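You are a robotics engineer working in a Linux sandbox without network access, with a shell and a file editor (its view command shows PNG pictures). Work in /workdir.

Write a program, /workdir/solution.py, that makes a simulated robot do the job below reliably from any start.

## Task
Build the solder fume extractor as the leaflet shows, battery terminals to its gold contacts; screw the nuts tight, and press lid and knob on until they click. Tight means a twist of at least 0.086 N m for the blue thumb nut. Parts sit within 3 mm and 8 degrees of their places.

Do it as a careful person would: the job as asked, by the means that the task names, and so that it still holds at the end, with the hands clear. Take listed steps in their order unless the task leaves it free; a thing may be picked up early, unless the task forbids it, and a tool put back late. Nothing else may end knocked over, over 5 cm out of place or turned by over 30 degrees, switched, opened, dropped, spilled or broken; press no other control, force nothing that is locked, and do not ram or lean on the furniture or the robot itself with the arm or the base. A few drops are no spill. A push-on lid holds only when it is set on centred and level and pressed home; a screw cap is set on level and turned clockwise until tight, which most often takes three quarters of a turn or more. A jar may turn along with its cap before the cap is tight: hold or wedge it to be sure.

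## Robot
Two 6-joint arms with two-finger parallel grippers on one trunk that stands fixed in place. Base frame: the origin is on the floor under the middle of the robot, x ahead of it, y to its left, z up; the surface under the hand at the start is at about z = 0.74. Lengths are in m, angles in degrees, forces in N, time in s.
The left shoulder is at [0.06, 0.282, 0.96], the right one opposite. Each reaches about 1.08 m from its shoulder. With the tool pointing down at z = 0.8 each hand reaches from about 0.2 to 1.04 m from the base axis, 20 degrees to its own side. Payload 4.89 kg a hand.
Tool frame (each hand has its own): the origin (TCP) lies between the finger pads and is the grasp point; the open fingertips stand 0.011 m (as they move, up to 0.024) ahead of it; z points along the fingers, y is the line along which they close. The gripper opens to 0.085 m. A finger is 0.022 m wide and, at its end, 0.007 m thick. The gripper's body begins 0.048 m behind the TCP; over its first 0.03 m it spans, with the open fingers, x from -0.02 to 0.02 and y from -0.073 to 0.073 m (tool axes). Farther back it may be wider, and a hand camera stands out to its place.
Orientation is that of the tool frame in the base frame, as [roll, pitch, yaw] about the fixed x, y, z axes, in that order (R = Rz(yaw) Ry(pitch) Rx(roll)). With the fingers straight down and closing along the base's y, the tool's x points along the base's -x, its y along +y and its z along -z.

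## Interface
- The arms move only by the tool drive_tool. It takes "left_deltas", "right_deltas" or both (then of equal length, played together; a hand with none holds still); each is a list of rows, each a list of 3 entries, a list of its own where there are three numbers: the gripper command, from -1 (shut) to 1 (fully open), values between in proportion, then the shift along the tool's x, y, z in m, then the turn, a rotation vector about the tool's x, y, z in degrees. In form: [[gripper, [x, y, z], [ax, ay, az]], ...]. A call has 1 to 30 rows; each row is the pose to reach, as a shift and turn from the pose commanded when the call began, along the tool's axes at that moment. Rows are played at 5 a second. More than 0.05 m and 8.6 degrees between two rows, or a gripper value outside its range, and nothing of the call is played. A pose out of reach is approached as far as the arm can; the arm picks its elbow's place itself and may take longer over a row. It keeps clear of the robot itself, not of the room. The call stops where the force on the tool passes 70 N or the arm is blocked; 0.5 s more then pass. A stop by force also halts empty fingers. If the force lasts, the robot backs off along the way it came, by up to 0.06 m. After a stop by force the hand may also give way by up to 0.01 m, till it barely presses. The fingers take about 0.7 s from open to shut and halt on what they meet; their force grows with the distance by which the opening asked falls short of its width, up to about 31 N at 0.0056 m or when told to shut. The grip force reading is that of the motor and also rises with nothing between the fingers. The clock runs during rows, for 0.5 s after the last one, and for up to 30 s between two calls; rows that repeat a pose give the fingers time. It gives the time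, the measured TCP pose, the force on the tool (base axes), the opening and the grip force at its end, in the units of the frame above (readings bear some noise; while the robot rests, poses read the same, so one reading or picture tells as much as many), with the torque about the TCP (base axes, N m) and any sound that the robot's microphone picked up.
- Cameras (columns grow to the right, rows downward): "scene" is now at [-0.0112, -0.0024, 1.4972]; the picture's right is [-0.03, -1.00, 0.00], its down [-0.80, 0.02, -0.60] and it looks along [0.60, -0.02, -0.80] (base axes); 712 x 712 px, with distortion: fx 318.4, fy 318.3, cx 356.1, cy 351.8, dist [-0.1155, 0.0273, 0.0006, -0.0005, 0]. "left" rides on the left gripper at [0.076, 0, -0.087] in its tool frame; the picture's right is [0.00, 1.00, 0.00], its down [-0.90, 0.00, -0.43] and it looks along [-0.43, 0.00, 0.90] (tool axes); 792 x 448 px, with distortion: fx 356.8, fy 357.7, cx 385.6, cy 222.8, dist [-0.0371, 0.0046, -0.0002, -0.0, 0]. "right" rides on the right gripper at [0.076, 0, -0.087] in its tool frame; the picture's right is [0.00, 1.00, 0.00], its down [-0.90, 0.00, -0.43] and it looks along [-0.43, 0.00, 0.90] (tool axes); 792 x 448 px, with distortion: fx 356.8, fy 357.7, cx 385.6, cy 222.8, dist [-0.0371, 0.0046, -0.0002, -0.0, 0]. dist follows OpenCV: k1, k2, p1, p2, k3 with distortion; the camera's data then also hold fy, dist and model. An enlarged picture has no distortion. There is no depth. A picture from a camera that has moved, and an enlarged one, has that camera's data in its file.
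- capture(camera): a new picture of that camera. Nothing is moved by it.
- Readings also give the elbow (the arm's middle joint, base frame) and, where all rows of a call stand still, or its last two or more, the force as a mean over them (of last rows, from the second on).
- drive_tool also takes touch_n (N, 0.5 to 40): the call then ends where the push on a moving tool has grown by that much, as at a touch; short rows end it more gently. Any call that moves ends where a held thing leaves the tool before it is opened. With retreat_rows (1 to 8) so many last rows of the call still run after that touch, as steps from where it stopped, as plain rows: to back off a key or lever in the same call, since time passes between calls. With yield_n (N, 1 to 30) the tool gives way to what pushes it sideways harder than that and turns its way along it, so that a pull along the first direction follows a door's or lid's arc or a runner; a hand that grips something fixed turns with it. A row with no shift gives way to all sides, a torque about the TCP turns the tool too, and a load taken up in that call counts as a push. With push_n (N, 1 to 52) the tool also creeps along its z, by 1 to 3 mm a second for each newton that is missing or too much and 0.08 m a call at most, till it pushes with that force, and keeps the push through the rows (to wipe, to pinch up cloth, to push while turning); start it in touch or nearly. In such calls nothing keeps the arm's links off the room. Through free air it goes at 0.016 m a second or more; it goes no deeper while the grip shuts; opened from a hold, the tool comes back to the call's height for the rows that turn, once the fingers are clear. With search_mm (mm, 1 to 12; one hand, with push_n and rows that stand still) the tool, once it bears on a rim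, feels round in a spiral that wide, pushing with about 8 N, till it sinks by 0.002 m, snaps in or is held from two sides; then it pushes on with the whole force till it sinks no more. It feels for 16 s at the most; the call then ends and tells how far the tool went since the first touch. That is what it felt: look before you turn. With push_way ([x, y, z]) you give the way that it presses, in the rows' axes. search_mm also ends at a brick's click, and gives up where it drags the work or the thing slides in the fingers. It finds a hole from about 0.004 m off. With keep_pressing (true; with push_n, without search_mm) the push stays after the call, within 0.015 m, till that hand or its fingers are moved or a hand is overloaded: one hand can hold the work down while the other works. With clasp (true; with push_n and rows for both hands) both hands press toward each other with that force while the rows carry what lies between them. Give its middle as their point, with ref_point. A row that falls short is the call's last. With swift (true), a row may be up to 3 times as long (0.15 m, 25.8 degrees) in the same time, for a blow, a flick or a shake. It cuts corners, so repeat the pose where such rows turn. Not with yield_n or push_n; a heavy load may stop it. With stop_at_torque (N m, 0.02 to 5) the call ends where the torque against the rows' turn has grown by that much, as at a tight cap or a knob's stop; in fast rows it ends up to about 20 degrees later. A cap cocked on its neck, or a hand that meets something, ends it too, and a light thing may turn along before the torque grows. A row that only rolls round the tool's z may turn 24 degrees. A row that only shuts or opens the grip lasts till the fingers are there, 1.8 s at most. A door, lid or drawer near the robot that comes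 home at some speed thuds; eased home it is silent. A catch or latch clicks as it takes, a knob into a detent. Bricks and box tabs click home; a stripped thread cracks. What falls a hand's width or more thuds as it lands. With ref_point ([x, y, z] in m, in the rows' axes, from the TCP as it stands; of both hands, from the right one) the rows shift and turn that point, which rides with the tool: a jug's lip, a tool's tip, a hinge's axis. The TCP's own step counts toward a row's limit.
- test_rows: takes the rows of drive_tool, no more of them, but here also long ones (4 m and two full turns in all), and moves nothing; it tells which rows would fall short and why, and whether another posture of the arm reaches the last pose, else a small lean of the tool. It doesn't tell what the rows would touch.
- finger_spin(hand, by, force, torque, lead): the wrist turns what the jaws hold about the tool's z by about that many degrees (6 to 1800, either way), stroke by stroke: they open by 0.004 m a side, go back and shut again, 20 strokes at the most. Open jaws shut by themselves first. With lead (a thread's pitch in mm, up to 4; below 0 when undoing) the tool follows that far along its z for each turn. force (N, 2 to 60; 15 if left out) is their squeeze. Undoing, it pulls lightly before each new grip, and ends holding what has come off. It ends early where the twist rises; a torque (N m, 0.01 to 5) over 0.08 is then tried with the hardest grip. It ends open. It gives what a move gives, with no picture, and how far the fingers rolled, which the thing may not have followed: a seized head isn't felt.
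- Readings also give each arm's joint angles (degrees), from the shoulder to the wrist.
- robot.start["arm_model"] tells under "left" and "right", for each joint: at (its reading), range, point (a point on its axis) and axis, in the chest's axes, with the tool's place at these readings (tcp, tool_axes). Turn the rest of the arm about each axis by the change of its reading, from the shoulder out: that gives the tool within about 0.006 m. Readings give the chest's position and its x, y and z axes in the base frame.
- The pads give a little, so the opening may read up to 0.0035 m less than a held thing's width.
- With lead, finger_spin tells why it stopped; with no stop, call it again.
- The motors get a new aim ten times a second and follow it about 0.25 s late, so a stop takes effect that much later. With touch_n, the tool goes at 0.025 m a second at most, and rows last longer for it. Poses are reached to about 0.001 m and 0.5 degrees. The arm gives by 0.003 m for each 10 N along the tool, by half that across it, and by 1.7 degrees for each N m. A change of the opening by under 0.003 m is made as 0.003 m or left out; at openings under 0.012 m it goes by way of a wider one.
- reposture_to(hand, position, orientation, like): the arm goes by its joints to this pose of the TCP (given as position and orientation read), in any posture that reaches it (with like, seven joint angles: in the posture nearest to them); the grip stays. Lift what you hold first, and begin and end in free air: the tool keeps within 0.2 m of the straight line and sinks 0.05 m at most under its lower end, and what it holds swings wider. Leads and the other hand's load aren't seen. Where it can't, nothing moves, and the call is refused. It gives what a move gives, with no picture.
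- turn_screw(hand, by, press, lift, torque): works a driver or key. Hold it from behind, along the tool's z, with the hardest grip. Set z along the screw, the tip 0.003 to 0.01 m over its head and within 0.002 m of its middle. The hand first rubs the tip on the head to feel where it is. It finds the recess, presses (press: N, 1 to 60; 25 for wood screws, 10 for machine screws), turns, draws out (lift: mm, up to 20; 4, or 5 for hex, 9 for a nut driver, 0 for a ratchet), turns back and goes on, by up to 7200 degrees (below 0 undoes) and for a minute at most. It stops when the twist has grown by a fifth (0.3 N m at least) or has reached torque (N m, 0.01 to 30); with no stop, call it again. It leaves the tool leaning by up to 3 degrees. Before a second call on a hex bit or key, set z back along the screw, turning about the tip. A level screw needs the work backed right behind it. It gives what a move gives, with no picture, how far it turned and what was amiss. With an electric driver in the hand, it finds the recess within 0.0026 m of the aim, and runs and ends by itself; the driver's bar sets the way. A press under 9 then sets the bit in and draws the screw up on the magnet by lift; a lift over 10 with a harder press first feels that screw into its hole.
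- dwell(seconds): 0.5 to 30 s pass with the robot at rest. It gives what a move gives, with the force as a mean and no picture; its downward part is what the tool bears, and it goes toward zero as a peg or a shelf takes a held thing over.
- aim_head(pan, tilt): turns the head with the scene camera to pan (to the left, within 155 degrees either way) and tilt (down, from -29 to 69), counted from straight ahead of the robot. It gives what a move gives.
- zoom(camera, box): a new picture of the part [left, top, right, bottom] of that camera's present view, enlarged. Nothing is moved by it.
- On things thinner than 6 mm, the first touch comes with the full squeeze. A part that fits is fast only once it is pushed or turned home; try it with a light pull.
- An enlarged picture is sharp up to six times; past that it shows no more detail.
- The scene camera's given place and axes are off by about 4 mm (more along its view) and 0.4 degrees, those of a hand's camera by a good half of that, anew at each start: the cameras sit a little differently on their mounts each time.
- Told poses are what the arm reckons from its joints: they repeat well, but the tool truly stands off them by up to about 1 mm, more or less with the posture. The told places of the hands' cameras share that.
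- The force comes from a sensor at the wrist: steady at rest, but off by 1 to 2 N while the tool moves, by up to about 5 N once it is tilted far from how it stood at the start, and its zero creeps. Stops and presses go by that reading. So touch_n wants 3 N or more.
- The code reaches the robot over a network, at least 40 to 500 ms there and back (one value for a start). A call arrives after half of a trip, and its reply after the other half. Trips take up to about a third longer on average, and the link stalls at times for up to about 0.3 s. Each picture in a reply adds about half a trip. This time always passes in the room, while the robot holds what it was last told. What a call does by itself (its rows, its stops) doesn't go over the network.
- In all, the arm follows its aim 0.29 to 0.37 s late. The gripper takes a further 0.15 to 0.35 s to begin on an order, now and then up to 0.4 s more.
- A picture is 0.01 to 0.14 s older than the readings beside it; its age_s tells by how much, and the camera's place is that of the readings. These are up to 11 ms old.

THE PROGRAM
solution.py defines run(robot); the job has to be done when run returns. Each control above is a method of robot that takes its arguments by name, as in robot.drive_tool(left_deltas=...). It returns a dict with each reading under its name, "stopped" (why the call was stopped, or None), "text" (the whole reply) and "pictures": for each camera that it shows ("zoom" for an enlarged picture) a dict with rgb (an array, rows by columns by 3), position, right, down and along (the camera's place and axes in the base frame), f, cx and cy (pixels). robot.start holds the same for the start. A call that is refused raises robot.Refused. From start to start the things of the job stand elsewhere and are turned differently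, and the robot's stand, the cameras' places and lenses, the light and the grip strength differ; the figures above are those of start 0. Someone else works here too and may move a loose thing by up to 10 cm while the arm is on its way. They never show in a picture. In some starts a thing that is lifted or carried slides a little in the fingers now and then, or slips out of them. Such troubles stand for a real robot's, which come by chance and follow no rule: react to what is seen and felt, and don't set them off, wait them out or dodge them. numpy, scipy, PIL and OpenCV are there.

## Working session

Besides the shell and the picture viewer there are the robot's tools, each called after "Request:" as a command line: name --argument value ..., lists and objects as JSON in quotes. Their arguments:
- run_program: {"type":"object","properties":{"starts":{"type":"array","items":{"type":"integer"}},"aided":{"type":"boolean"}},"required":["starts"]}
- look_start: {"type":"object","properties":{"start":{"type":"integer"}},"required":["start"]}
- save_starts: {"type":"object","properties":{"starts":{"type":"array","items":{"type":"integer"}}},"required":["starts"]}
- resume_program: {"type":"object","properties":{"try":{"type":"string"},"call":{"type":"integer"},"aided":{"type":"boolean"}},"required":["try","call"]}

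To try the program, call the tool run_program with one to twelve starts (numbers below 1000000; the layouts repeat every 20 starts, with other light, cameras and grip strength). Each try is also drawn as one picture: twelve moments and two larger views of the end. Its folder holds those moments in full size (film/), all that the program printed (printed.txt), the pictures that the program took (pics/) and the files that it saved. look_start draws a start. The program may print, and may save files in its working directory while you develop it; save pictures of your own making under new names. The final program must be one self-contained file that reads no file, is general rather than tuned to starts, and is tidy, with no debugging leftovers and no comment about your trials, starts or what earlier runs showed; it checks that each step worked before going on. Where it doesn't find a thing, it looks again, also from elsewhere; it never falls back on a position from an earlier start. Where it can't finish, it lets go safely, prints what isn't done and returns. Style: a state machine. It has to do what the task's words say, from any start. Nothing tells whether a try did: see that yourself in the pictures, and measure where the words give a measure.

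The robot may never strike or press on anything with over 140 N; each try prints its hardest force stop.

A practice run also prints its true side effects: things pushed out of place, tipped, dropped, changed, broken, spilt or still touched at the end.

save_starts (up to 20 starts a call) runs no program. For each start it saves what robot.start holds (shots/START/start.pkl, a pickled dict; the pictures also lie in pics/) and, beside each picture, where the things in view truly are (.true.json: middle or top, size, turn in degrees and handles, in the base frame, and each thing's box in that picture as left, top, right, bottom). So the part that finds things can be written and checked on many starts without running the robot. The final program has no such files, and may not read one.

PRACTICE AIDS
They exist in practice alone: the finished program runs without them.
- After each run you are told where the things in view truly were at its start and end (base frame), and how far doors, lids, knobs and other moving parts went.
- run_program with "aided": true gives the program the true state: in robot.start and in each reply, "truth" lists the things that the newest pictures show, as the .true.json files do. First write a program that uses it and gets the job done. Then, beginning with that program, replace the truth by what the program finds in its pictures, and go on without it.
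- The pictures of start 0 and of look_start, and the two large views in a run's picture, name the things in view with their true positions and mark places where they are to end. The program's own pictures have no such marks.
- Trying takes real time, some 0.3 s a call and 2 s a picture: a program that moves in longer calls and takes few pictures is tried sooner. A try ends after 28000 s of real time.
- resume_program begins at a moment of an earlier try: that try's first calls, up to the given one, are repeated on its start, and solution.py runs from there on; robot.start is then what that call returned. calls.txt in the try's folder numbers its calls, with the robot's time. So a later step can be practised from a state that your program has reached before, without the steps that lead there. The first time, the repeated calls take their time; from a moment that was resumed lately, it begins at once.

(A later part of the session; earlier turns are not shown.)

```bash
cd /workdir; ls; ls runs; ls runs/010_start32 | head -80; wc -l dev/src/*; cat dev/src/e_job.py
```

```text
dev
pics
runs
shots
solution.py
start0
002_start0
003_start0
004_start0
004_start1
005_start0
006_start0
007_start20
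007_start21
007_start22
007_start23
007_start24
007_start25
007_start26
007_start27
007_start28
007_start29
007_start30
007_start31
008_start0
009_start0
010_start32
010_start33
calls.txt
f026_measure.jpg
f046_see_base.jpg
f047_verify.jpg
f051_measure.jpg
f081_verify.jpg
f084_calibrate.jpg
f086_calibrate.jpg
f092_calibrate.jpg
f134_verify.jpg
f157_verify.jpg
f180_verify.jpg
f220_verify.jpg
f230_verify.jpg
f263_verify.jpg
f274_verify.jpg
f315_verify.jpg
f328_verify.jpg
f360_verify.jpg
f374_verify.jpg
f441_see_base.jpg
f461_see_base.jpg
f481_see_base.jpg
f494_see_base.jpg
f495_verify.jpg
f506_see_base.jpg
f539_see_base.jpg
f549_see_base.jpg
f726_see_base.jpg
film
film.png
log.txt
pics
printed.txt
snaps.pkl
solution.py
  243 dev/src/a_geom.py
  292 dev/src/b_view.py
  138 dev/src/c_parts.py
  169 dev/src/d_hand.py
  460 dev/src/e_job.py
  109 dev/src/e_proto.py
   31 dev/src/x_gather.py
   37 dev/src/x_ins.py
   83 dev/src/z_spy.py
 1562 total
# ---------------------------------------------------------------- the job

TRAY_FLOOR = TABLE + 4 * MM
LIKELY = 0.5            # the merit from which a find is worth a closer look
SURE = 0.72             # the share of fitting edges from which a close look is trusted
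PATIENCE = 8            # setbacks that one step may have


class Job:
    """The state machine. Each state is a method that returns the next one."""

    def __init__(self, robot):
        self.robot = robot
        self.hands = [Hand(robot, "left"), Hand(robot, "right")]
        self.hand = self.hands[0]
        self.todo = list(STEPS)
        self.assembly = Part("base", base_shape(), "black", DECK, 92, 360)
        self.base = None        # the base's pose
        self.leaflet = []       # its shape and pose, once it is found
        self.loose = []         # (part, pose) of the parts that lie about
        self.at = None          # the pose of the part that is being fetched
        self.held = None        # its pose in the tool's frame while it is held
        self.goal = None        # the tool's pose for the grasp
        self.twist = 0.0        # how the part is to be turned on its seat
        self.begin_step()

    def begin_step(self):
        self.setbacks = 0
        self.misses = 0         # tries in a row at which the part didn't go on
        self.spins = 0
        self.tight = False
        self.failed_grasps = []
        self.mirages = []       # places where a closer look showed no such part

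    @property
    def step(self):
        return self.todo[0]

    @property
    def part(self):
        return self.step.part

    def run(self):
        state = self.survey
        while state:
            try:
                state = state()
            except (Trouble, self.robot.Refused) as trouble:
                print(f"{self.part.name}: {trouble}" if self.todo else trouble)
                self.setbacks += 1
                if self.setbacks > PATIENCE + 2:
                    break
                state = self.recover if self.todo and self.setbacks <= PATIENCE else self.finish
        print("Not done: " + ", ".join(step.part.name for step in self.todo) if self.todo
              else "The fume extractor is built.")

    # ---- finding things

    def survey(self):
        """Finds the base and the loose parts with the head camera."""
        for hand in sorted(self.hands, key=lambda hand: hand is not self.hand):
            hand.park()
        self.robot.aim_head(pan=0, tilt=50)
        lens = self.robot.capture(camera="scene")["pictures"]["scene"]
        strips = [level([0.62, y, TABLE]) for y in (0.31, 0.07, -0.17, -0.41)]
        views = [View(zoom(self.robot, "scene", View(lens).project(around(strip, 240, 200, 0, 20)), lens))
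                 for strip in strips]
        foot = find_leaflet(views)
        self.leaflet = [] if foot is None else [(leaflet_shape(), foot)]
        cells = [[x, y, 0] for x in (-0.18, -0.06, 0.06, 0.18) for y in (-0.06, 0.06)]
        self.loose, self.base = [], None
        self.take_stock([(view, apply(strip, cells)) for view, strip in zip(views, strips)])
        return self.resume() or self.scout

    def scout(self):
        """Looks from close by, with the hand cameras, for what the head camera missed."""
        near = np.array([0.6, 0, TABLE]) if self.base is None else self.base[:3, 3]
        for x, y, yaw in [(0, 0, 0), (0, 0.24, 0), (0, -0.24, 0), (-0.15, 0.12, 0), (-0.15, -0.12, 0),
                          (0.04, 0.1, 80), (0.04, -0.1, -80), (0, 0.42, 0), (0, -0.42, 0)]:
            target = near + [x, y, 0]
            if self.held is None:
                self.use(self.hands[0 if target[1] > 0 else 1]).set_opening(FULL_OPENING)
            goal = self.hand.viewpoint(target, yaw, 0.33)
            if self.hand.sign * target[1] > -0.2 and self.clearance(goal, FULL_OPENING) > 0.01:
                self.hand.travel(goal)
                view = self.hand.look(around(level(target), 180, 180, 0, 20), self.load())
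                self.take_stock([(view, target + grid(0.12, 0.13, 0.13, 0))])
                if self.resume():
                    return self.resume()
        self.mirages = []
        raise Trouble("the base isn't in sight" if self.base is None else "it isn't in sight")

    def take_stock(self, sights):
        """Adds what is still missing to the things known. A sight is a view and the cells it shows."""
        if self.base is None:
            finds = []
            for view, cells in sights:
                view.blockers += self.leaflet
                finds += search(view, self.assembly, cells, 0.12, 1)
            merit, place = max(finds, key=lambda find: find[0], default=(0, None))
            if merit < LIKELY:
                return
            self.base = place
        wanted = Counter(step.part for step in self.todo[self.held is not None:])
        wanted.subtract(part for part, _ in self.loose)
        finds = []
        for view, cells in sights:
            view.blockers += [(self.assembly.shape, self.base), *self.leaflet]
            for part, count in (+wanted).items():
                finds += [(merit, part, place) for merit, place
                          in search(view, part, cells + UP * (TRAY_FLOOR - TABLE), 0.12, count)]
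        for merit, part, place in sorted(finds, key=lambda find: -find[0]):
            if merit > LIKELY and wanted[part] > 0 and self.vacant(part, place):
                self.loose.append((part, place))
                wanted[part] -= 1

    def vacant(self, part, place):
        """Whether a find lies neither on another known part nor where one was seen in error."""
        return (all(gap(place, at) > 0.3 * (part.width + other.width) * MM for other, at in self.loose)
                and all(gap(place, at) > 0.015 for at in self.mirages))

    def resume(self):
        """The state to go on with if all that it needs has been found."""
        if self.base is not None and self.held is not None:
            return self.carry
        if self.base is not None and any(part is self.part for part, _ in self.loose):
            return self.approach
        return None

    def use(self, hand):
        """Makes this hand the working one."""
        if hand is not self.hand:
            self.hand.park()
        self.hand = hand
        return hand

    def load(self):
        """What the hand holds, as a thing in the camera's way."""
        return [] if self.held is None else [(self.part.shape, self.hand.pose @ self.held)]

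    def see_base(self, reach=5 * MM, close_view=None):
        """Measures the base from where the hand is. Gives whether it is where it was."""
        view = self.hand.look(around(self.base, 95, 55, DECK, 70), self.load())
        place, share = locate(view, self.assembly.shape, self.base, reach, 4, (4, 4, 1.5, 0, 0, 3))
        if share < SURE - 0.1:
            return False
        if close_view is not None:
            place, _ = refine([view, close_view], self.assembly.shape, place, (2, 2, 1, 0, 0, 1), 0.8 * MM)
        self.base = place
        return True

    def calibrate(self):
        """Learns how the hand's camera sits on its mount, from five looks at the base."""
        hand, sightings = self.hand, []
        hand.set_opening(FULL_OPENING)
        for yaw, distance, aside in ((0, 0.29, 0.07), (75, 0.27, 0), (-75, 0.27, 0), (0, 0.29, -0.07), (0, 0.24, 0)):
            hand.travel(hand.viewpoint(self.base[:3, 3] + [0, aside, 0.04], yaw, distance))
            view = hand.look(around(self.base, 105, 62, DECK, 50))
            place, share = locate(view, self.assembly.shape, self.base, 0.02, 4, (5, 5, 5, 0.5, 0.5, 3))
            if share < SURE - 0.1:
                self.base = None
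                raise Trouble("the base isn't where it was")
            sightings.append((view, place))
            self.base = level([*place[:2, 3], TABLE], yaw_of(place))
        mount_error, miss = calibrate(sightings)
        if miss > 2.5 * MM:
            raise Trouble("the looks at the base disagree")
        hand.mount_error = mount_error
        return self.approach

    # ---- planning

    def clearance(self, tool, opening, with_base=True):
        """How near the hand comes to the things about it at this pose."""
        things = [(part.shape, place) for part, place in self.loose if place is not self.at] + self.leaflet
        if with_base and self.base is not None:
            things.append((self.assembly.shape, self.base))
        points = apply(tool, hand_points(opening))
        return min([1.0] + [shape.distance(apply(inverse(place), points)).min() for shape, place in things])

    def awkwardness(self, hand, tool, clearance):
        """A cost: least with the camera on the robot's side and with room about the hand."""
        if abs(hand.wrist_angle(tool)) > WRIST_RANGE or hand.sign * tool[1, 3] < -0.28:
            return 1000.0
        return abs(yaw_of(tool)) / 90 + max(0.0, 5 * MM - clearance) / MM

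    def placement(self, hand, held):
        """The cost of the best way to turn the part on its seat, and that turn in degrees."""
        part, options = self.part, []
        first = 0 if part.symmetry else -yaw_of(inverse(held))
        for yaw in first + np.arange(0, 360, part.lanes):
            tool = self.step.seat_on(self.base) @ level(0, yaw) @ inverse(held)
            room = self.clearance(tool, (part.width + 8) * MM, with_base=False)
            options.append((self.awkwardness(hand, tool, room), yaw))
        return min(options)

    def grasp_pose(self, yaw):
        part = self.part
        spot = apply(self.at, UP * part.tips * MM) + UP * finger_reach(part.width * MM)
        return downward(spot, yaw)

    def choose_grasp(self):
        """The hand, its heading and the fingers' opening that suit both picking and placing."""
        part, options = self.part, []
        yaws = np.arange(-180, 180, 15)
        if part.symmetry:
            yaws = yaw_of(self.at) + np.arange(0, 360, min(part.symmetry, 180))
        for hand, yaw in product(self.hands, yaws):
            tool = self.grasp_pose(yaw)
            cost = self.placement(hand, inverse(tool) @ self.at)[0]
            cost += 3 * (hand.sign * (self.at[1, 3] - self.base[1, 3]) < 0) - (hand is self.hand)
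            cost += 6 * sum(abs(wrap(yaw - failed, 180)) < 25 for failed in self.failed_grasps)
            for slack, thrift in ((14, 0), (7, 1)):
                opening = (part.width + slack) * MM
                extra = self.awkwardness(hand, tool, self.clearance(tool, opening))
                options.append((cost + extra + thrift, hand, yaw, opening))
        return min(options, key=lambda option: option[0])[1:]

    # ---- fetching a part

    def approach(self):
        """Goes over the part and looks round for it: it may have been moved meanwhile."""
        part = self.part
        self.at = min((place for kind, place in self.loose if kind is part), key=lambda place: place[0, 3])
        hand = self.use(self.choose_grasp()[0])
        if hand.mount_error is None:
            return self.calibrate
        hand.set_opening(FULL_OPENING)
        hand.travel(hand.viewpoint(self.at[:3, 3], 0, 0.28))
        view = hand.look(around(level(self.at[:3, 3]), 125, 125, 0, 10),
                         [(self.assembly.shape, self.base), *self.leaflet])
        guess = self.forget()
        for cells, size in ((guess[None, :3, 3], 0.04), (guess[:3, 3] + grid(0.09, 0.1, 0.1, 0), 0.09)):
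            for merit, place in search(view, part, cells, size, 1):
                if merit > LIKELY and self.vacant(part, place):
                    self.at = place
                    self.loose.append((part, place))
                    return self.measure
        self.mirages.append(guess)
        raise Trouble("it isn't where it was")

    def forget(self):
        """Strikes the part that is being fetched from the loose ones. Gives where it was."""
        self.loose = [(part, place) for part, place in self.loose if place is not self.at]
        return self.at

    def measure(self):
        """Measures the part from right above the grasp."""
        part = self.part
        hand, yaw, opening = self.choose_grasp()
        if self.use(hand).mount_error is None:
            return self.calibrate
        hand.set_opening(opening)
        hand.travel(shifted(self.grasp_pose(yaw), UP * 0.045))
        view = hand.look(part.corners(self.at, 14), [(self.assembly.shape, self.base)])
        swing = 4 if part.symmetry else 0
        sight = self.at[:3, 3] - view.camera[:3, 3]
        fits = [locate(view, part.shape, shifted(self.at, sight / sight[2] * rise), 4 * MM, swing,
                       (3, 3, 3, 0, 0, swing)) for rise in (0, -4 * MM)]
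        place, share = max(fits, key=lambda fit: fit[1])
        guess = self.forget()
        if share < SURE:
            self.mirages.append(guess)
            raise Trouble("a close look doesn't show it")
        self.at = place
        self.loose.append((part, place))
        self.goal = self.grasp_pose(yaw + (wrap(yaw_of(place) - yaw, 90) if part.symmetry else 0))
        return self.grasp

    def grasp(self):
        hand, part, goal = self.hand, self.part, self.goal
        hand.move(shifted(goal, UP * (part.height - part.tips + 8) * MM))
        self.failed_grasps.append(yaw_of(goal))
        if hand.feel(goal, 3 * MM) and hand.pose[2, 3] > goal[2, 3] + 3 * MM:
            raise Trouble("a finger met something on the way down")
        hand.settle(goal, 0.6 * MM)
        hand.work_fingers((part.width - 10) * MM)
        if not hand.holds(part.width * MM):
            raise Trouble("the fingers didn't close on it")
        self.failed_grasps.pop()
        self.held = inverse(hand.pose) @ self.forget()
        self.misses = 0
        hand.move(shifted(hand.pose, UP * 0.03), stride=0.01)
        return self.carry

    def see_held(self):
        """Measures how the part sits in the fingers, where it may have slid. Gives the view."""
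        hand, part = self.hand, self.part
        if not hand.holds(part.width * MM):
            raise Trouble("it has left the fingers")
        view = hand.look(part.corners(hand.pose @ self.held, 9))
        guess, swing = hand.pose @ self.held, 2 if part.symmetry else 0
        place, share = locate(view, part.shape, guess, 2 * MM, swing, (2, 2, 2, 0.15, 0.15, swing))
        if share < 0.9:
            shifts = grid(MM, 0.008, 0, 0.012) @ hand.pose[:3, :3].T
            turns = grid(3, 0, 24, 0) @ hand.pose[:3, :3].T
            for _, start in ranked(view, part.shape, guess, shifts, turns, MM, 5, 2 * MM):
                other, other_share = refine([view], part.shape, start, (3, 3, 3, 3, 3, swing))
                if other_share > share + 0.04:
                    place, share = other, other_share
        if share < SURE - 0.1:
            raise Trouble("it doesn't sit in the fingers as it should")
        self.held = inverse(hand.pose) @ place
        view.blockers.append((part.shape, place))
        return view

    # ---- putting it on

    def over_seat(self, height):
        """The tool's pose that has the part's underside so many mm above the table, over its seat."""
        spot = MM * np.array([*self.step.seat[:2], height])
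        return self.base @ level(spot, self.twist) @ inverse(self.held)

    def height(self):
        """How many mm above the table the held part's underside is."""
        return ((self.hand.pose @ self.held)[2, 3] - self.base[2, 3]) / MM

    def carry(self):
        """Takes the part to a place high over its seat and finds the base from there."""
        hand = self.hand
        self.twist = self.placement(hand, self.held)[1]
        hand.travel(self.over_seat(135))
        if not hand.holds(self.part.width * MM):
            raise Trouble("it has left the fingers")
        if not self.see_base(reach=0.015):
            self.base = None
            raise Trouble("the base isn't where it was")
        return self.align

    def align(self):
        """Brings the part just over its guide, measuring part and base from the same place."""
        hand, hover = self.hand, self.part.entry + 8
        hand.move(self.over_seat(max(self.height(), hover)))
        for _ in range(3):
            if hand.feel(self.over_seat(hover), 5 * MM):
                raise Trouble("it met something above its seat")
            if not self.see_base(close_view=self.see_held()):
                self.base = None
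                raise Trouble("the base isn't where it was")
            if gap(hand.pose, self.over_seat(hover)) < 4 * MM:
                return self.insert
        raise Trouble("it doesn't keep still over its seat")

    def insert(self):
        """Lowers the part by feel; where it catches on its guide, eases it on."""
        hand, entry = self.hand, self.part.entry
        rest = {"lay": self.step.seat[2], "screw": THREAD_TOP, "press": min(entry, self.step.seat[2] + 9)}
        rest = rest[self.step.fixing]
        hand.sounds.clear()
        hand.move(self.over_seat(entry + 2), stride=0.004)
        hand.settle(self.over_seat(entry + 2), 0.35 * MM)
        for _ in range(4):
            touched = self.sink(entry - 5, MM) or self.sink(rest + 3, 3 * MM) or self.sink(rest - 5, MM)
            if not hand.holds(self.part.width * MM):
                raise Trouble("it has left the fingers")
            if self.step.fixing == "press" and not touched:
                touched = self.sink(self.step.seat[2] - 4, MM)
            caught = self.height()
            if not touched or caught < rest + 2:
                return {"lay": self.release, "screw": self.release, "press": self.press}[self.step.fixing]
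            hand.push(8, 4)
            if self.height() > caught - 1.5 and self.misses:
                hand.push(8, 3, search_mm=3)
            if self.height() > caught - 1.5:
                break
        self.misses += 1
        hand.move(shifted(hand.pose, UP * (entry + 8 - self.height()) * MM), stride=0.005)
        if self.misses > 3:
            raise Trouble("it doesn't go on")
        return self.align

    def sink(self, height, stride):
        """Lowers the part to this height, unless it touches before. Gives whether it did."""
        drop = (self.height() - height) * MM
        return drop > 0 and self.hand.feel(shifted(self.hand.pose, -UP * drop), stride)

    def press(self):
        """Pushes the part home till it clicks."""
        for force in (27, 36):
            if not self.hand.heard("snap", "click"):
                self.hand.push(force, 12)
        return self.release

    def release(self):
        hand = self.hand
        hand.work_fingers((self.part.width + 8) * MM)
        self.at, self.held = hand.pose @ self.held, None
        return self.verify

    def verify(self):
        """Rises and looks whether the part sits as it should."""
        hand, step, part = self.hand, self.step, self.part
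        hand.move(hand.above(hand.pose, max(0.875, hand.pose[2, 3] + 0.03)), stride=0.015)
        if not self.see_base(reach=8 * MM):
            self.base = None
            raise Trouble("the base isn't where it was")
        seat, swing = step.seat_on(self.base), 3 if part.symmetry else 0
        view = hand.look(part.corners(seat, 12), [(self.assembly.shape, self.base)])
        fits = [locate(view, part.shape, shifted(seat, UP * rise * MM), 2 * MM, swing, (1, 1, 4, 1, 1, swing))
                for rise in (0, 4, 9)]
        self.at, share = max(fits, key=lambda fit: fit[1])
        off = (inverse(seat) @ self.at)[:3, 3] / MM
        if share < SURE - 0.1:
            raise Trouble("it isn't on its seat")
        if step.fixing == "screw" and not (self.tight and off[2] < 1.7):
            return self.screw
        if np.abs(off).max() > 2.5:
            self.loose.append((part, self.at))
            raise Trouble("it doesn't sit right")
        if step.fixing == "press" and not hand.heard("snap", "click"):
            raise Trouble("it didn't click")
        self.assembly.shape.cover(part.shape, step.seat)
        self.todo.pop(0)
        self.begin_step()
        return (self.resume() or self.survey) if self.todo else self.finish

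    def screw(self):
        """Takes the nut on its stud and turns it down till it is tight."""
        hand = self.hand
        self.spins += 1
        if self.spins > 5:
            raise Trouble("it doesn't get tight")
        seat = self.step.seat_on(self.base)
        spot = [*seat[:2, 3], self.at[2, 3] + (NUT.tips + 1) * MM + finger_reach(NUT.width * MM)]
        goal = downward(spot, 90)
        hand.set_opening((NUT.width + 9) * MM)
        hand.move(shifted(goal, UP * 0.025))
        if hand.feel(goal, 3 * MM):
            raise Trouble("a finger met something on the way down")
        hand.settle(goal, 0.35 * MM)
        for by in (1440, 1080):
            stopped = hand.read(self.robot.finger_spin(hand=hand.side, by=by, force=15, torque=NUT_TORQUE, lead=PITCH))
            if stopped:
                break
        self.tight = "torque" in (stopped or "")
        hand.work_fingers((NUT.width + 9) * MM)
        hand.move(shifted(hand.pose, UP * 0.03), stride=0.015)
        hand.move(downward(hand.pose[:3, 3], 0))
        return self.verify

    # ---- setbacks and the end

    def recover(self):
        """Backs off after a setback and picks up the work from what is known."""
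        hand = self.hand
        if self.held is not None and not hand.holds(self.part.width * MM):
            self.held = None
        if self.held is None:
            hand.work_fingers(hand.opening + 8 * MM)
        hand.move(hand.above(hand.pose), stride=0.015)
        return self.resume() or self.survey

    def finish(self):
        for hand in sorted(self.hands, key=lambda hand: hand is not self.hand):
            hand.park()
        return None


def run(robot):
    Job(robot).run()
```

```bash
cd /workdir; cat dev/src/d_hand.py; cat dev/src/c_parts.py; cat dev/src/z_spy.py; cat dev/build.py
```

```text
# -------------------------------------------------------------- the hands

FULL_OPENING = 0.0852
TRAVEL_HEIGHT = 0.91
WRIST_RANGE = 170       # degrees to either side of the arm's plane


class Trouble(Exception):
    """A step didn't work out as planned."""


def finger_reach(opening):
    """How far the fingertips stand ahead of the TCP; they swing forward as they close."""
    return 0.0572 * np.sqrt(1 - (opening / 0.1143 - 0.103) ** 2) - 0.0328


def finger_shape(opening):
    """The two fingers with their links, in the tool's frame."""
    inner, tip = opening / 2 / MM, finger_reach(opening) / MM
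    shape = Shape()
    for side in (-1, 1):
        shape.core(11, 4.5, 0, tip - 38, tip, (0, side * (inner + 4)))
        shape.core(14, 12, 0, tip - 45, tip - 18, (0, side * (inner + 15)))
        shape.core(20, 23, 0, -70, tip - 37, (0, side * (inner + 23)))
    return shape


def hand_points(opening):
    """Points round the fingers, the gripper's body and the camera, in the tool's frame."""
    shape = finger_shape(opening).core(45, 45, 40, -200, -78).core(22, 25, 0, -120, -68, (76, 0))
    rings = [(outline(half_x, half_y, radius, 6)[0] + (x, y), z)
             for x, y, half_x, half_y, radius, *heights in np.array(shape.cores) / MM for z in heights]
    return MM * np.vstack([np.column_stack([ring, np.full(len(ring), z)]) for ring, z in rings])


def zoom(robot, camera, pixels, lens):
    """Enlarges the smallest part of a camera's view that holds these pixels."""
    size = np.array(lens["rgb"].shape[1::-1])
    low, high = np.clip(pixels.min(0), 0, size), np.clip(pixels.max(0), 0, size)
    half = size * np.clip(((high - low) / size).max(), 1 / 6, 1) / 2
    middle = np.clip((low + high) / 2, half, size - half)
    box = [int(round(v)) for v in (*(middle - half), *(middle + half))]
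    return robot.zoom(camera=camera, box=box)["pictures"]["zoom"]


class Hand:
    """One arm with its gripper and camera, driven by poses in the base frame."""

    def __init__(self, robot, side):
        self.robot, self.side = robot, side
        self.sign = 1 if side == "left" else -1
        self.grip = 1.0
        self.mount_error = None
        self.sounds = []
        self.read(robot.dwell(seconds=0.5))
        self.lens = robot.capture(camera=side)["pictures"][side]
        self.mount = inverse(self.pose) @ View(self.lens).told

    def read(self, reply):
        """Takes in a reply's readings. Gives why the call was stopped, or None."""
        axes = Rotation.from_euler("xyz", reply[f"{self.side}_orientation"], degrees=True)
        self.pose = pose(reply[f"{self.side}_position"], axes.as_matrix())
        self.opening = reply[f"{self.side}_opening"]
        self.sounds += [line for line in reply["text"].splitlines() if line.startswith("heard")]
        return reply["stopped"]

    def heard(self, *words):
        return any(word in sound for sound in self.sounds for word in words)

    def heading(self, position):
        """Which way the arm's plane points when the tool hangs at this position."""
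        ahead, aside = position[0] - 0.06, position[1] - self.sign * 0.42
        return np.degrees(np.arctan2(aside, ahead) + self.sign * np.arcsin(0.1335 / np.hypot(ahead, aside)))

    def wrist_angle(self, tool):
        return wrap(yaw_of(tool) - self.heading(tool[:3, 3]))

    def play(self, path, **options):
        """Drives through a list of poses. Gives why it was stopped, or None."""
        for first in range(0, len(path), 30):
            steps = [inverse(self.pose) @ goal for goal in path[first:first + 30]]
            rows = [[self.grip, step[:3, 3].tolist(), turn_of(step[:3, :3]).tolist()] for step in steps]
            stopped = self.read(self.robot.drive_tool(**{f"{self.side}_deltas": rows}, **options))
            if stopped:
                return stopped
        return None

    def line(self, start, goal, stride):
        """Poses along a straight line; the wrist turns the way that its joint allows."""
        yaws = [self.heading(p[:3, 3]) + self.wrist_angle(p) for p in (start, goal)]
        leans = [turn_of(downward(0, yaw)[:3, :3].T @ p[:3, :3]) for yaw, p in zip(yaws, (start, goal))]
        swing = abs(yaws[1] - yaws[0]) + np.linalg.norm(leans[1] - leans[0])
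        count = int(max(np.linalg.norm(goal[:3, 3] - start[:3, 3]) / stride, swing / 8.0)) + 1
        path = []
        for share in np.arange(1, count + 1) / count:
            step = downward(start[:3, 3] + share * (goal[:3, 3] - start[:3, 3]),
                            yaws[0] + share * (yaws[1] - yaws[0]))
            path.append(step @ pose(axes=turn(leans[0] + share * (leans[1] - leans[0]))))
        return path

    def move(self, *goals, stride=0.03):
        path, start = [], self.pose
        for goal in goals:
            path += self.line(start, goal, stride)
            start = goal
        stopped = self.play(path + path[-1:])
        if stopped or np.linalg.norm(self.pose[:3, 3] - start[:3, 3]) > 0.01:
            raise Trouble(f"the {self.side} hand didn't arrive: {stopped or 'out of reach'}")

    def above(self, tool, height=TRAVEL_HEIGHT):
        return shifted(tool, UP * max(height - tool[2, 3], 0))

    def travel(self, goal):
        """Goes up, across above everything on the table, and down to the goal."""
        corners = [self.above(p) for p in (self.pose, goal) if p[2, 3] < TRAVEL_HEIGHT - MM]
        self.move(*corners, goal)

    def settle(self, goal, tolerance):
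        """Corrects the last fractions of a millimetre, which the joints' friction leaves."""
        for _ in range(5):
            shift = goal[:3, 3] - self.pose[:3, 3]
            swing = turn_of(goal[:3, :3] @ self.pose[:3, :3].T)
            if np.linalg.norm(shift[:2]) < tolerance and abs(swing[2]) < 0.4:
                return
            self.play([nudged(self.pose, 0.65 * np.array([*shift, *np.radians(swing)]))])

    def feel(self, goal, stride):
        """Goes toward a pose till it touches something. Gives whether it did."""
        return self.play(self.line(self.pose, goal, stride), touch_n=4) is not None

    def push(self, force, rows, **options):
        self.play([self.pose] * rows, push_n=force, **options)

    def set_opening(self, opening):
        """Sets what the fingers are told from the next move on."""
        self.grip = float(np.clip(2 * opening / FULL_OPENING - 1, -1, 1))

    def work_fingers(self, opening):
        self.set_opening(opening)
        self.play([self.pose] * 3)

    def holds(self, width):
        """Whether the fingers, told to shut further, are halted at about this width."""
        told = (self.grip + 1) / 2 * FULL_OPENING
        return abs(self.opening - width) < 4 * MM and self.opening > told + 4 * MM

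    def look(self, points, blockers=()):
        """An enlarged picture that takes in these points."""
        local = apply(inverse(self.pose @ self.mount), points)
        pixels = self.lens["f"] * local[:, :2] / np.maximum(local[:, 2:], 0.02)
        picture = zoom(self.robot, self.side, pixels + [self.lens["cx"], self.lens["cy"]], self.lens)
        view = View(picture, self.mount_error, blockers)
        self.pose = view.told @ inverse(self.mount)
        view.blockers.append((finger_shape(self.opening), self.pose))
        return view

    def viewpoint(self, target, yaw, distance, angle=25):
        """The pose from which the camera sees a target at this distance and angle off the vertical."""
        axes = downward(0, yaw)[:3, :3]
        ray = np.array([-np.sin(np.radians(angle)), 0, np.cos(np.radians(angle))])
        return pose(target - axes @ (self.mount[:3, 3] + distance * ray), axes)

    def park(self):
        """Gets out of the way of the other hand and of the head camera."""
        goal = downward([0.48, self.sign * 0.46, 1.02], 0)
        if gap(self.pose, goal) > 0.01:
            self.travel(goal)


# ---------------------------------------------------------------- the kit

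# The base's frame lies on the table under its middle, with x toward the knob
# and y toward the gold contacts. A part's frame lies under its middle. All in mm.
DECK, STUD_TOP = 22.0, 94.0
STACK_X, BAY_X, SHAFT_X = -42.0, 30.0, 70.0
CORNERS = [(-25, -25), (25, 25), (-25, 25), (25, -25)]


def base_shape():
    shape = Shape(2.0)
    shape.body(87.85, 45.8, 9.75, [(0, 0), (0, 20.4), (0.2, 21.2), (0.8, 21.8), (1.6, DECK)], foot=False)
    shape.posts.clear()
    shape.core(87.85, 45.8, 9.75, 0, 20.4)
    for k, half in enumerate((9, 15.5, 18, 19, 18, 15.5, 9)):
        for y in (6 * k - 19.24, 6 * k - 16.76):
            shape.line((STACK_X - half, y), (STACK_X + half, y), DECK)
    shape.body(15.75, 26.85, 0, [(0, DECK), (0, 29.8)], at=(BAY_X, 0), foot=False)
    shape.spacing = 0.8
    for x, y in CORNERS:
        at = (STACK_X + x, y)
        shape.round(2.05, [(0, 85), (0, 92.7), (1.09, STUD_TOP)], at=at, foot=False)
        shape.disc(0.96, STUD_TOP, at).core(2.05, 2.05, 2.05, DECK, 92.7, at)
    at = (SHAFT_X, 0)
    shape.round(2.88, [(0, 28), (0, 34.8), (0.88, 35.8)], at=at, foot=False)
    shape.disc(2.0, 35.8, at).core(2.88, 2.88, 2.88, DECK, 34.8, at)
    hexagon = [(SHAFT_X + 6.05 * np.sin(a), 6.05 * np.cos(a)) for a in np.arange(7) * np.pi / 3]
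    for start, end in zip(hexagon, hexagon[1:]):
        shape.line(start, end, 24.05)
    return shape


def frame_shape(height):
    """The square frame with four holes that duct, fan and guard share."""
    shape = Shape(0.8)
    for at in CORNERS:
        shape.disc(2.57, height, at)
    shape.spacing = 1.5
    shape.body(29.87, 29.87, 5.2, [(0, 0.2), (0, height - 0.25), (0.25, height)])
    return shape.core(29.87, 29.87, 5.2, 0, height - 0.25)


def fan_shape():
    shape = frame_shape(25).disc(28.23, 25).disc(10.47, 24.4).patch("yellow", 5, 5, 25)
    for side in (-1.38, 1.38):
        for a, b in ((13, 25), (-25, -13)):
            shape.line((a, side), (b, side), 25).line((side, a), (side, b), 25)
    return shape


def guard_shape():
    shape = frame_shape(2.9).round(21.97, [(0, 2.9), (0, 13)], foot=False).core(22, 22, 22, 2.9, 13)
    for radius in (19.87, 16.03, 14.07, 10.45, 8.49):
        shape.disc(radius, 13)
    return shape


def drum_shape(radius, profile, spacing, **options):
    shape = Shape(spacing).round(radius, profile, **options)
    return shape.core(radius, radius, radius, profile[0][1], profile[1][1])


def box_shape(half_x, half_y, radius, height, bevel, at=(0, 0)):
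    shape = Shape(1.3).body(half_x, half_y, radius, [(0, 0), (0, height - bevel), (bevel, height)], at=at)
    return shape.core(half_x, half_y, radius, 0, height - bevel, at)


def battery_shape():
    shape = box_shape(12.92, 22.53, 1, 17.3, 1.0, (0, -1.5))
    return shape.mark(11.05, 4.82, 0, 17.3, (0, 12.75)).patch("white", 7, 2, 17.3, (0, 12.75))


def leaflet_shape():
    """The room that the leaflet takes up behind its front foot, in steps."""
    shape = Shape()
    for k in range(6):
        shape.core(96 - 16 * k, 210, 0, 44 * k, 44 * k + 44, (96, 0))
    return shape


@dataclass(eq=False)
class Part:
    name: str
    shape: Shape
    colour: str
    height: float       # mm
    width: float        # mm between the fingers, along the part's y
    symmetry: float     # degrees after which it looks the same; 0 if it is round
    tips: float = 0     # mm from its underside up to the fingertips that hold it
    entry: float = 0    # mm: the height at which it meets its guide on the base
    lanes: float = 90   # degrees between the hand's headings that fit on the base

    def corners(self, place, margin):
        """The corners of a box round it, with a margin in mm."""
        half = self.shape.cores[0][2:4] / MM + margin
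        return around(place, *half, -margin / 2, self.height + margin / 2)


@dataclass(eq=False)
class Step:
    part: Part
    seat: tuple         # mm, in the base's frame
    fixing: str = "lay"

    def seat_on(self, base):
        return base @ pose(np.multiply(self.seat, MM))


CARBON = Part("carbon filter", drum_shape(23, [(0, 0), (0, 16)], 1.5).disc(21.55, 16).disc(20.3, 13.9),
              "black", 16, 46, 0, tips=6, entry=26)
DUST = Part("dust filter", drum_shape(23.05, [(0, 2.9), (0, 14.1), (0.9, 15)], 1.5),
            "white", 15, 46, 0, tips=5, entry=38)
DUCT = Part("fan duct", frame_shape(32).disc(25.57, 32), "orange", 32, 60, 90, tips=14, entry=STUD_TOP)
FAN = Part("fan", fan_shape(), "black", 25, 60, 90, tips=9, entry=STUD_TOP)
GUARD = Part("finger guard", guard_shape(), "orange", 13, 44, 90, tips=4.5, entry=STUD_TOP)
NUT = Part("thumb nut", drum_shape(8.85, [(0, 8.3), (0, 19.2), (1.0, 20.4)], 0.8, bevels=True).disc(2.31, 20.4),
           "blue", 20.4, 17.7, 0, tips=12, entry=STUD_TOP)
BATTERY = Part("battery", battery_shape(), "green", 17.3, 48, 360, tips=9.5, entry=30, lanes=360)
LID = Part("battery lid", box_shape(18.19, 29.36, 0, 21, 0.25), "orange", 21, 58.6, 180,
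           tips=9.5, entry=30, lanes=180)
KNOB = Part("speed knob", drum_shape(9.48, [(0, -0.4), (0, 15.4), (1.05, 17.3)], 0.8).disc(8.43, 17.3),
            "grey", 17.3, 19.2, 0, tips=6, entry=35.8, lanes=180)
STEPS = [
    Step(CARBON, (STACK_X, 0, DECK)),
    Step(DUST, (STACK_X, 0, 35)),
    Step(DUCT, (STACK_X, 0, DECK)),
    Step(FAN, (STACK_X, 0, 54)),
    Step(GUARD, (STACK_X, 0, 79)),
    *[Step(NUT, (STACK_X + x, y, 82), "screw") for x, y in CORNERS],
    Step(BATTERY, (BAY_X, 0, DECK)),
    Step(LID, (BAY_X, 0, DECK), "press"),
    Step(KNOB, (SHAFT_X, 0, 26), "press"),
]
THREAD_TOP = 85.3       # mm: where a nut rests on its stud before it is turned
PITCH = 0.7             # mm
NUT_TORQUE = 0.13       # N m: safely above the 0.086 that counts as tight




# ==== development wrapper ====
import pickle, time, os, sys, traceback
LOGF=open('log.txt','w',buffering=1)
def log(*a): print(*a,file=LOGF)
np.set_printoptions(suppress=True,linewidth=200)
def show(p): return 'None' if p is None else '%s %s'%(np.round(p[:3,3]*1000,1),np.round(turn_of(p[:3,:3]),1))
class Spy:
    def __init__(s,r): s.r=r; s.start=r.start; s.Refused=r.Refused; s.n=0; s.t=0; s.truth={}; s.note(r.start)
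    def note(s,out):
        for t in out.get('truth') or []:
            old=s.truth.setdefault(t['name'],[])
            c=np.array(t['centre'])
            if not any(np.linalg.norm(c-o)<0.006 for o in old):
                if len(old)>=(4 if 'nut' in t['name'] else 1) and c[2]<0.79 or t.get('tilt',0)>8 and 'shirt' not in t['name']: log('   TRUTH',s.n,t['name'],t['centre'],t.get('yaw'),'tilt',t.get('tilt'))
                old.append(c)
    def __getattr__(s,name):
        def f(**k):
            out=getattr(s.r,name)(**k); s.n+=1; s.t=out.get('time',s.t); s.note(out)
            opts={a:b for a,b in k.items() if 'deltas' not in a}
            if name in('drive_tool','finger_spin','reposture_to'):
                h='left' if 'left_deltas' in k or k.get('hand')=='left' else 'right'
                lines=[l[:110] for l in out['text'].split('\n') if not l.startswith(('left','right','chest','head','time'))]
                if opts or lines: log('     #',s.n,out['time'],h,opts,out[h+'_position'],out[h+'_orientation'],'F',out[h+'_contact_force'],out[h+'_opening'],('z %.1f'%JOB.height()) if JOB and JOB.held is not None and JOB.base is not None else '',lines)
            return out
        return f
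JOB=None
def overlay(tag,view,shape,place):
    img=(255*(view.rgb/255.)**0.75).astype(np.uint8)
    for u,v in view.project(view.edges(shape,place)[0]): cv2.circle(img,(int(u*16),int(v*16)),14,(255,0,0),-1,cv2.LINE_AA,4)
    cv2.imwrite('f%03d_%s.jpg'%(SPY.n,tag),img[...,::-1])
_locate=locate
def locate(view,shape,guess,reach,swing,freedom):
    p,s=_locate(view,shape,guess,reach,swing,freedom)
    who=sys._getframe(1).f_code.co_name
    if who!='search':
        log('    locate',SPY.n,who,show(p),'%.2f'%s,'off',np.round((p[:3,3]-guess[:3,3])*1000,1))
        if s<0.8: overlay(who,view,shape,p)
    return p,s
_search=search
def search(view,part,*a,**k):
    r=_search(view,part,*a,**k)
    if r and r[0][0]>0.3 and sys._getframe(1).f_code.co_name not in('take_stock','<listcomp>'): log('    search',SPY.n,part.name,[('%.2f'%x[0],show(x[1])) for x in r[:2]])
    return r
_calibrate=calibrate
def calibrate(s):
    m,miss=_calibrate(s); log('    mount',np.round(m[:3,3]*1000,2),np.round(turn_of(m[:3,:3]),3),'miss %.2f'%(miss*1000)); return m,miss
STATES=[n for n in 'survey scout calibrate approach measure grasp carry align insert press release verify screw recover finish regrip set_down tamp retrieve'.split() if hasattr(Job,n)]
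def snapshot(job,name):
    names={id(v):k for k,v in globals().items() if isinstance(v,Part)}
    d={k:v for k,v in job.__dict__.items() if k not in('robot','hands','hand','todo','assembly','loose','leaflet')}
    return dict(state=name,d=d,side=job.hand.side,todo=len(job.todo),loose=[(names[id(p)],q) for p,q in job.loose],foot=[p for _,p in job.leaflet],
      hands=[dict(grip=h.grip,mount_error=h.mount_error,sounds=list(h.sounds),mount=h.mount) for h in job.hands])
SNAPS={}
def wrapstate(name):
    f=getattr(Job,name)
    def g(self):
        log('%s %s call %d t %.0f real %.0f'%(name.upper(),self.part.name if self.todo else '',SPY.n,SPY.t,time.time()-T0))
        SNAPS[SPY.n]=pickle.dumps(snapshot(self,name)); pickle.dump(SNAPS,open('snaps.pkl','wb'))
        try: r=f(self)
        except Exception as e:
            log('  !!',repr(e)[:300]); raise
        if name in('survey','scout'): log('   base',show(self.base),[(p.name,np.round(q[:2,3]*1000),round(yaw_of(q))) for p,q in self.loose])
        if name=='align': log('    held',np.round(self.held[:3,3]*1000,2),'tilt %.1f'%tilt_of(self.held))
        return r
    g.__name__=name
    setattr(Job,name,g)
for n in STATES: wrapstate(n)
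RESUME=None
def run(robot):
    global SPY,JOB,T0
    T0=time.time(); SPY=Spy(robot); job=JOB=Job(SPY)
    if RESUME:
        S=pickle.loads(RESUME); job.__dict__.update(S['d']); job.todo=list(STEPS[len(STEPS)-S['todo']:])
        for st in STEPS[:len(STEPS)-S['todo']]: job.assembly.shape.cover(st.part.shape,st.seat)
        job.loose=[(globals()[n],q) for n,q in S['loose']]; job.leaflet=[(leaflet_shape(),p) for p in S['foot']]
        for h,d in zip(job.hands,S['hands']): h.__dict__.update(d)
        job.hand=job.hands[S['side']=='right']
        first=[getattr(job,S['state'])]; old=job.survey
        if S['state']!='survey': job.survey=lambda: (setattr(job,'survey',old),first[0]())[1]
    job.run()
    log('END',len(job.todo),'left; t',SPY.t,'real %.0f'%(time.time()-T0))
import sys,pickle
src=''.join(open(f'/workdir/dev/src/{f}.py').read() for f in ('a_geom','b_view','c_parts','d_hand','e_job'))
if 'final' not in sys.argv:
    spy=open('/workdir/dev/src/z_spy.py').read()
    if len(sys.argv)>2:
        S=pickle.load(open(f'/workdir/runs/{sys.argv[1]}/snaps.pkl','rb'))
        spy=spy.replace('RESUME=None','RESUME=%r'%S[int(sys.argv[2])])
    src+=spy
    for extra in sys.argv[3:]: src+=open(extra).read()
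open('/workdir/solution.py','w').write(src)
compile(src,'s','exec')
```

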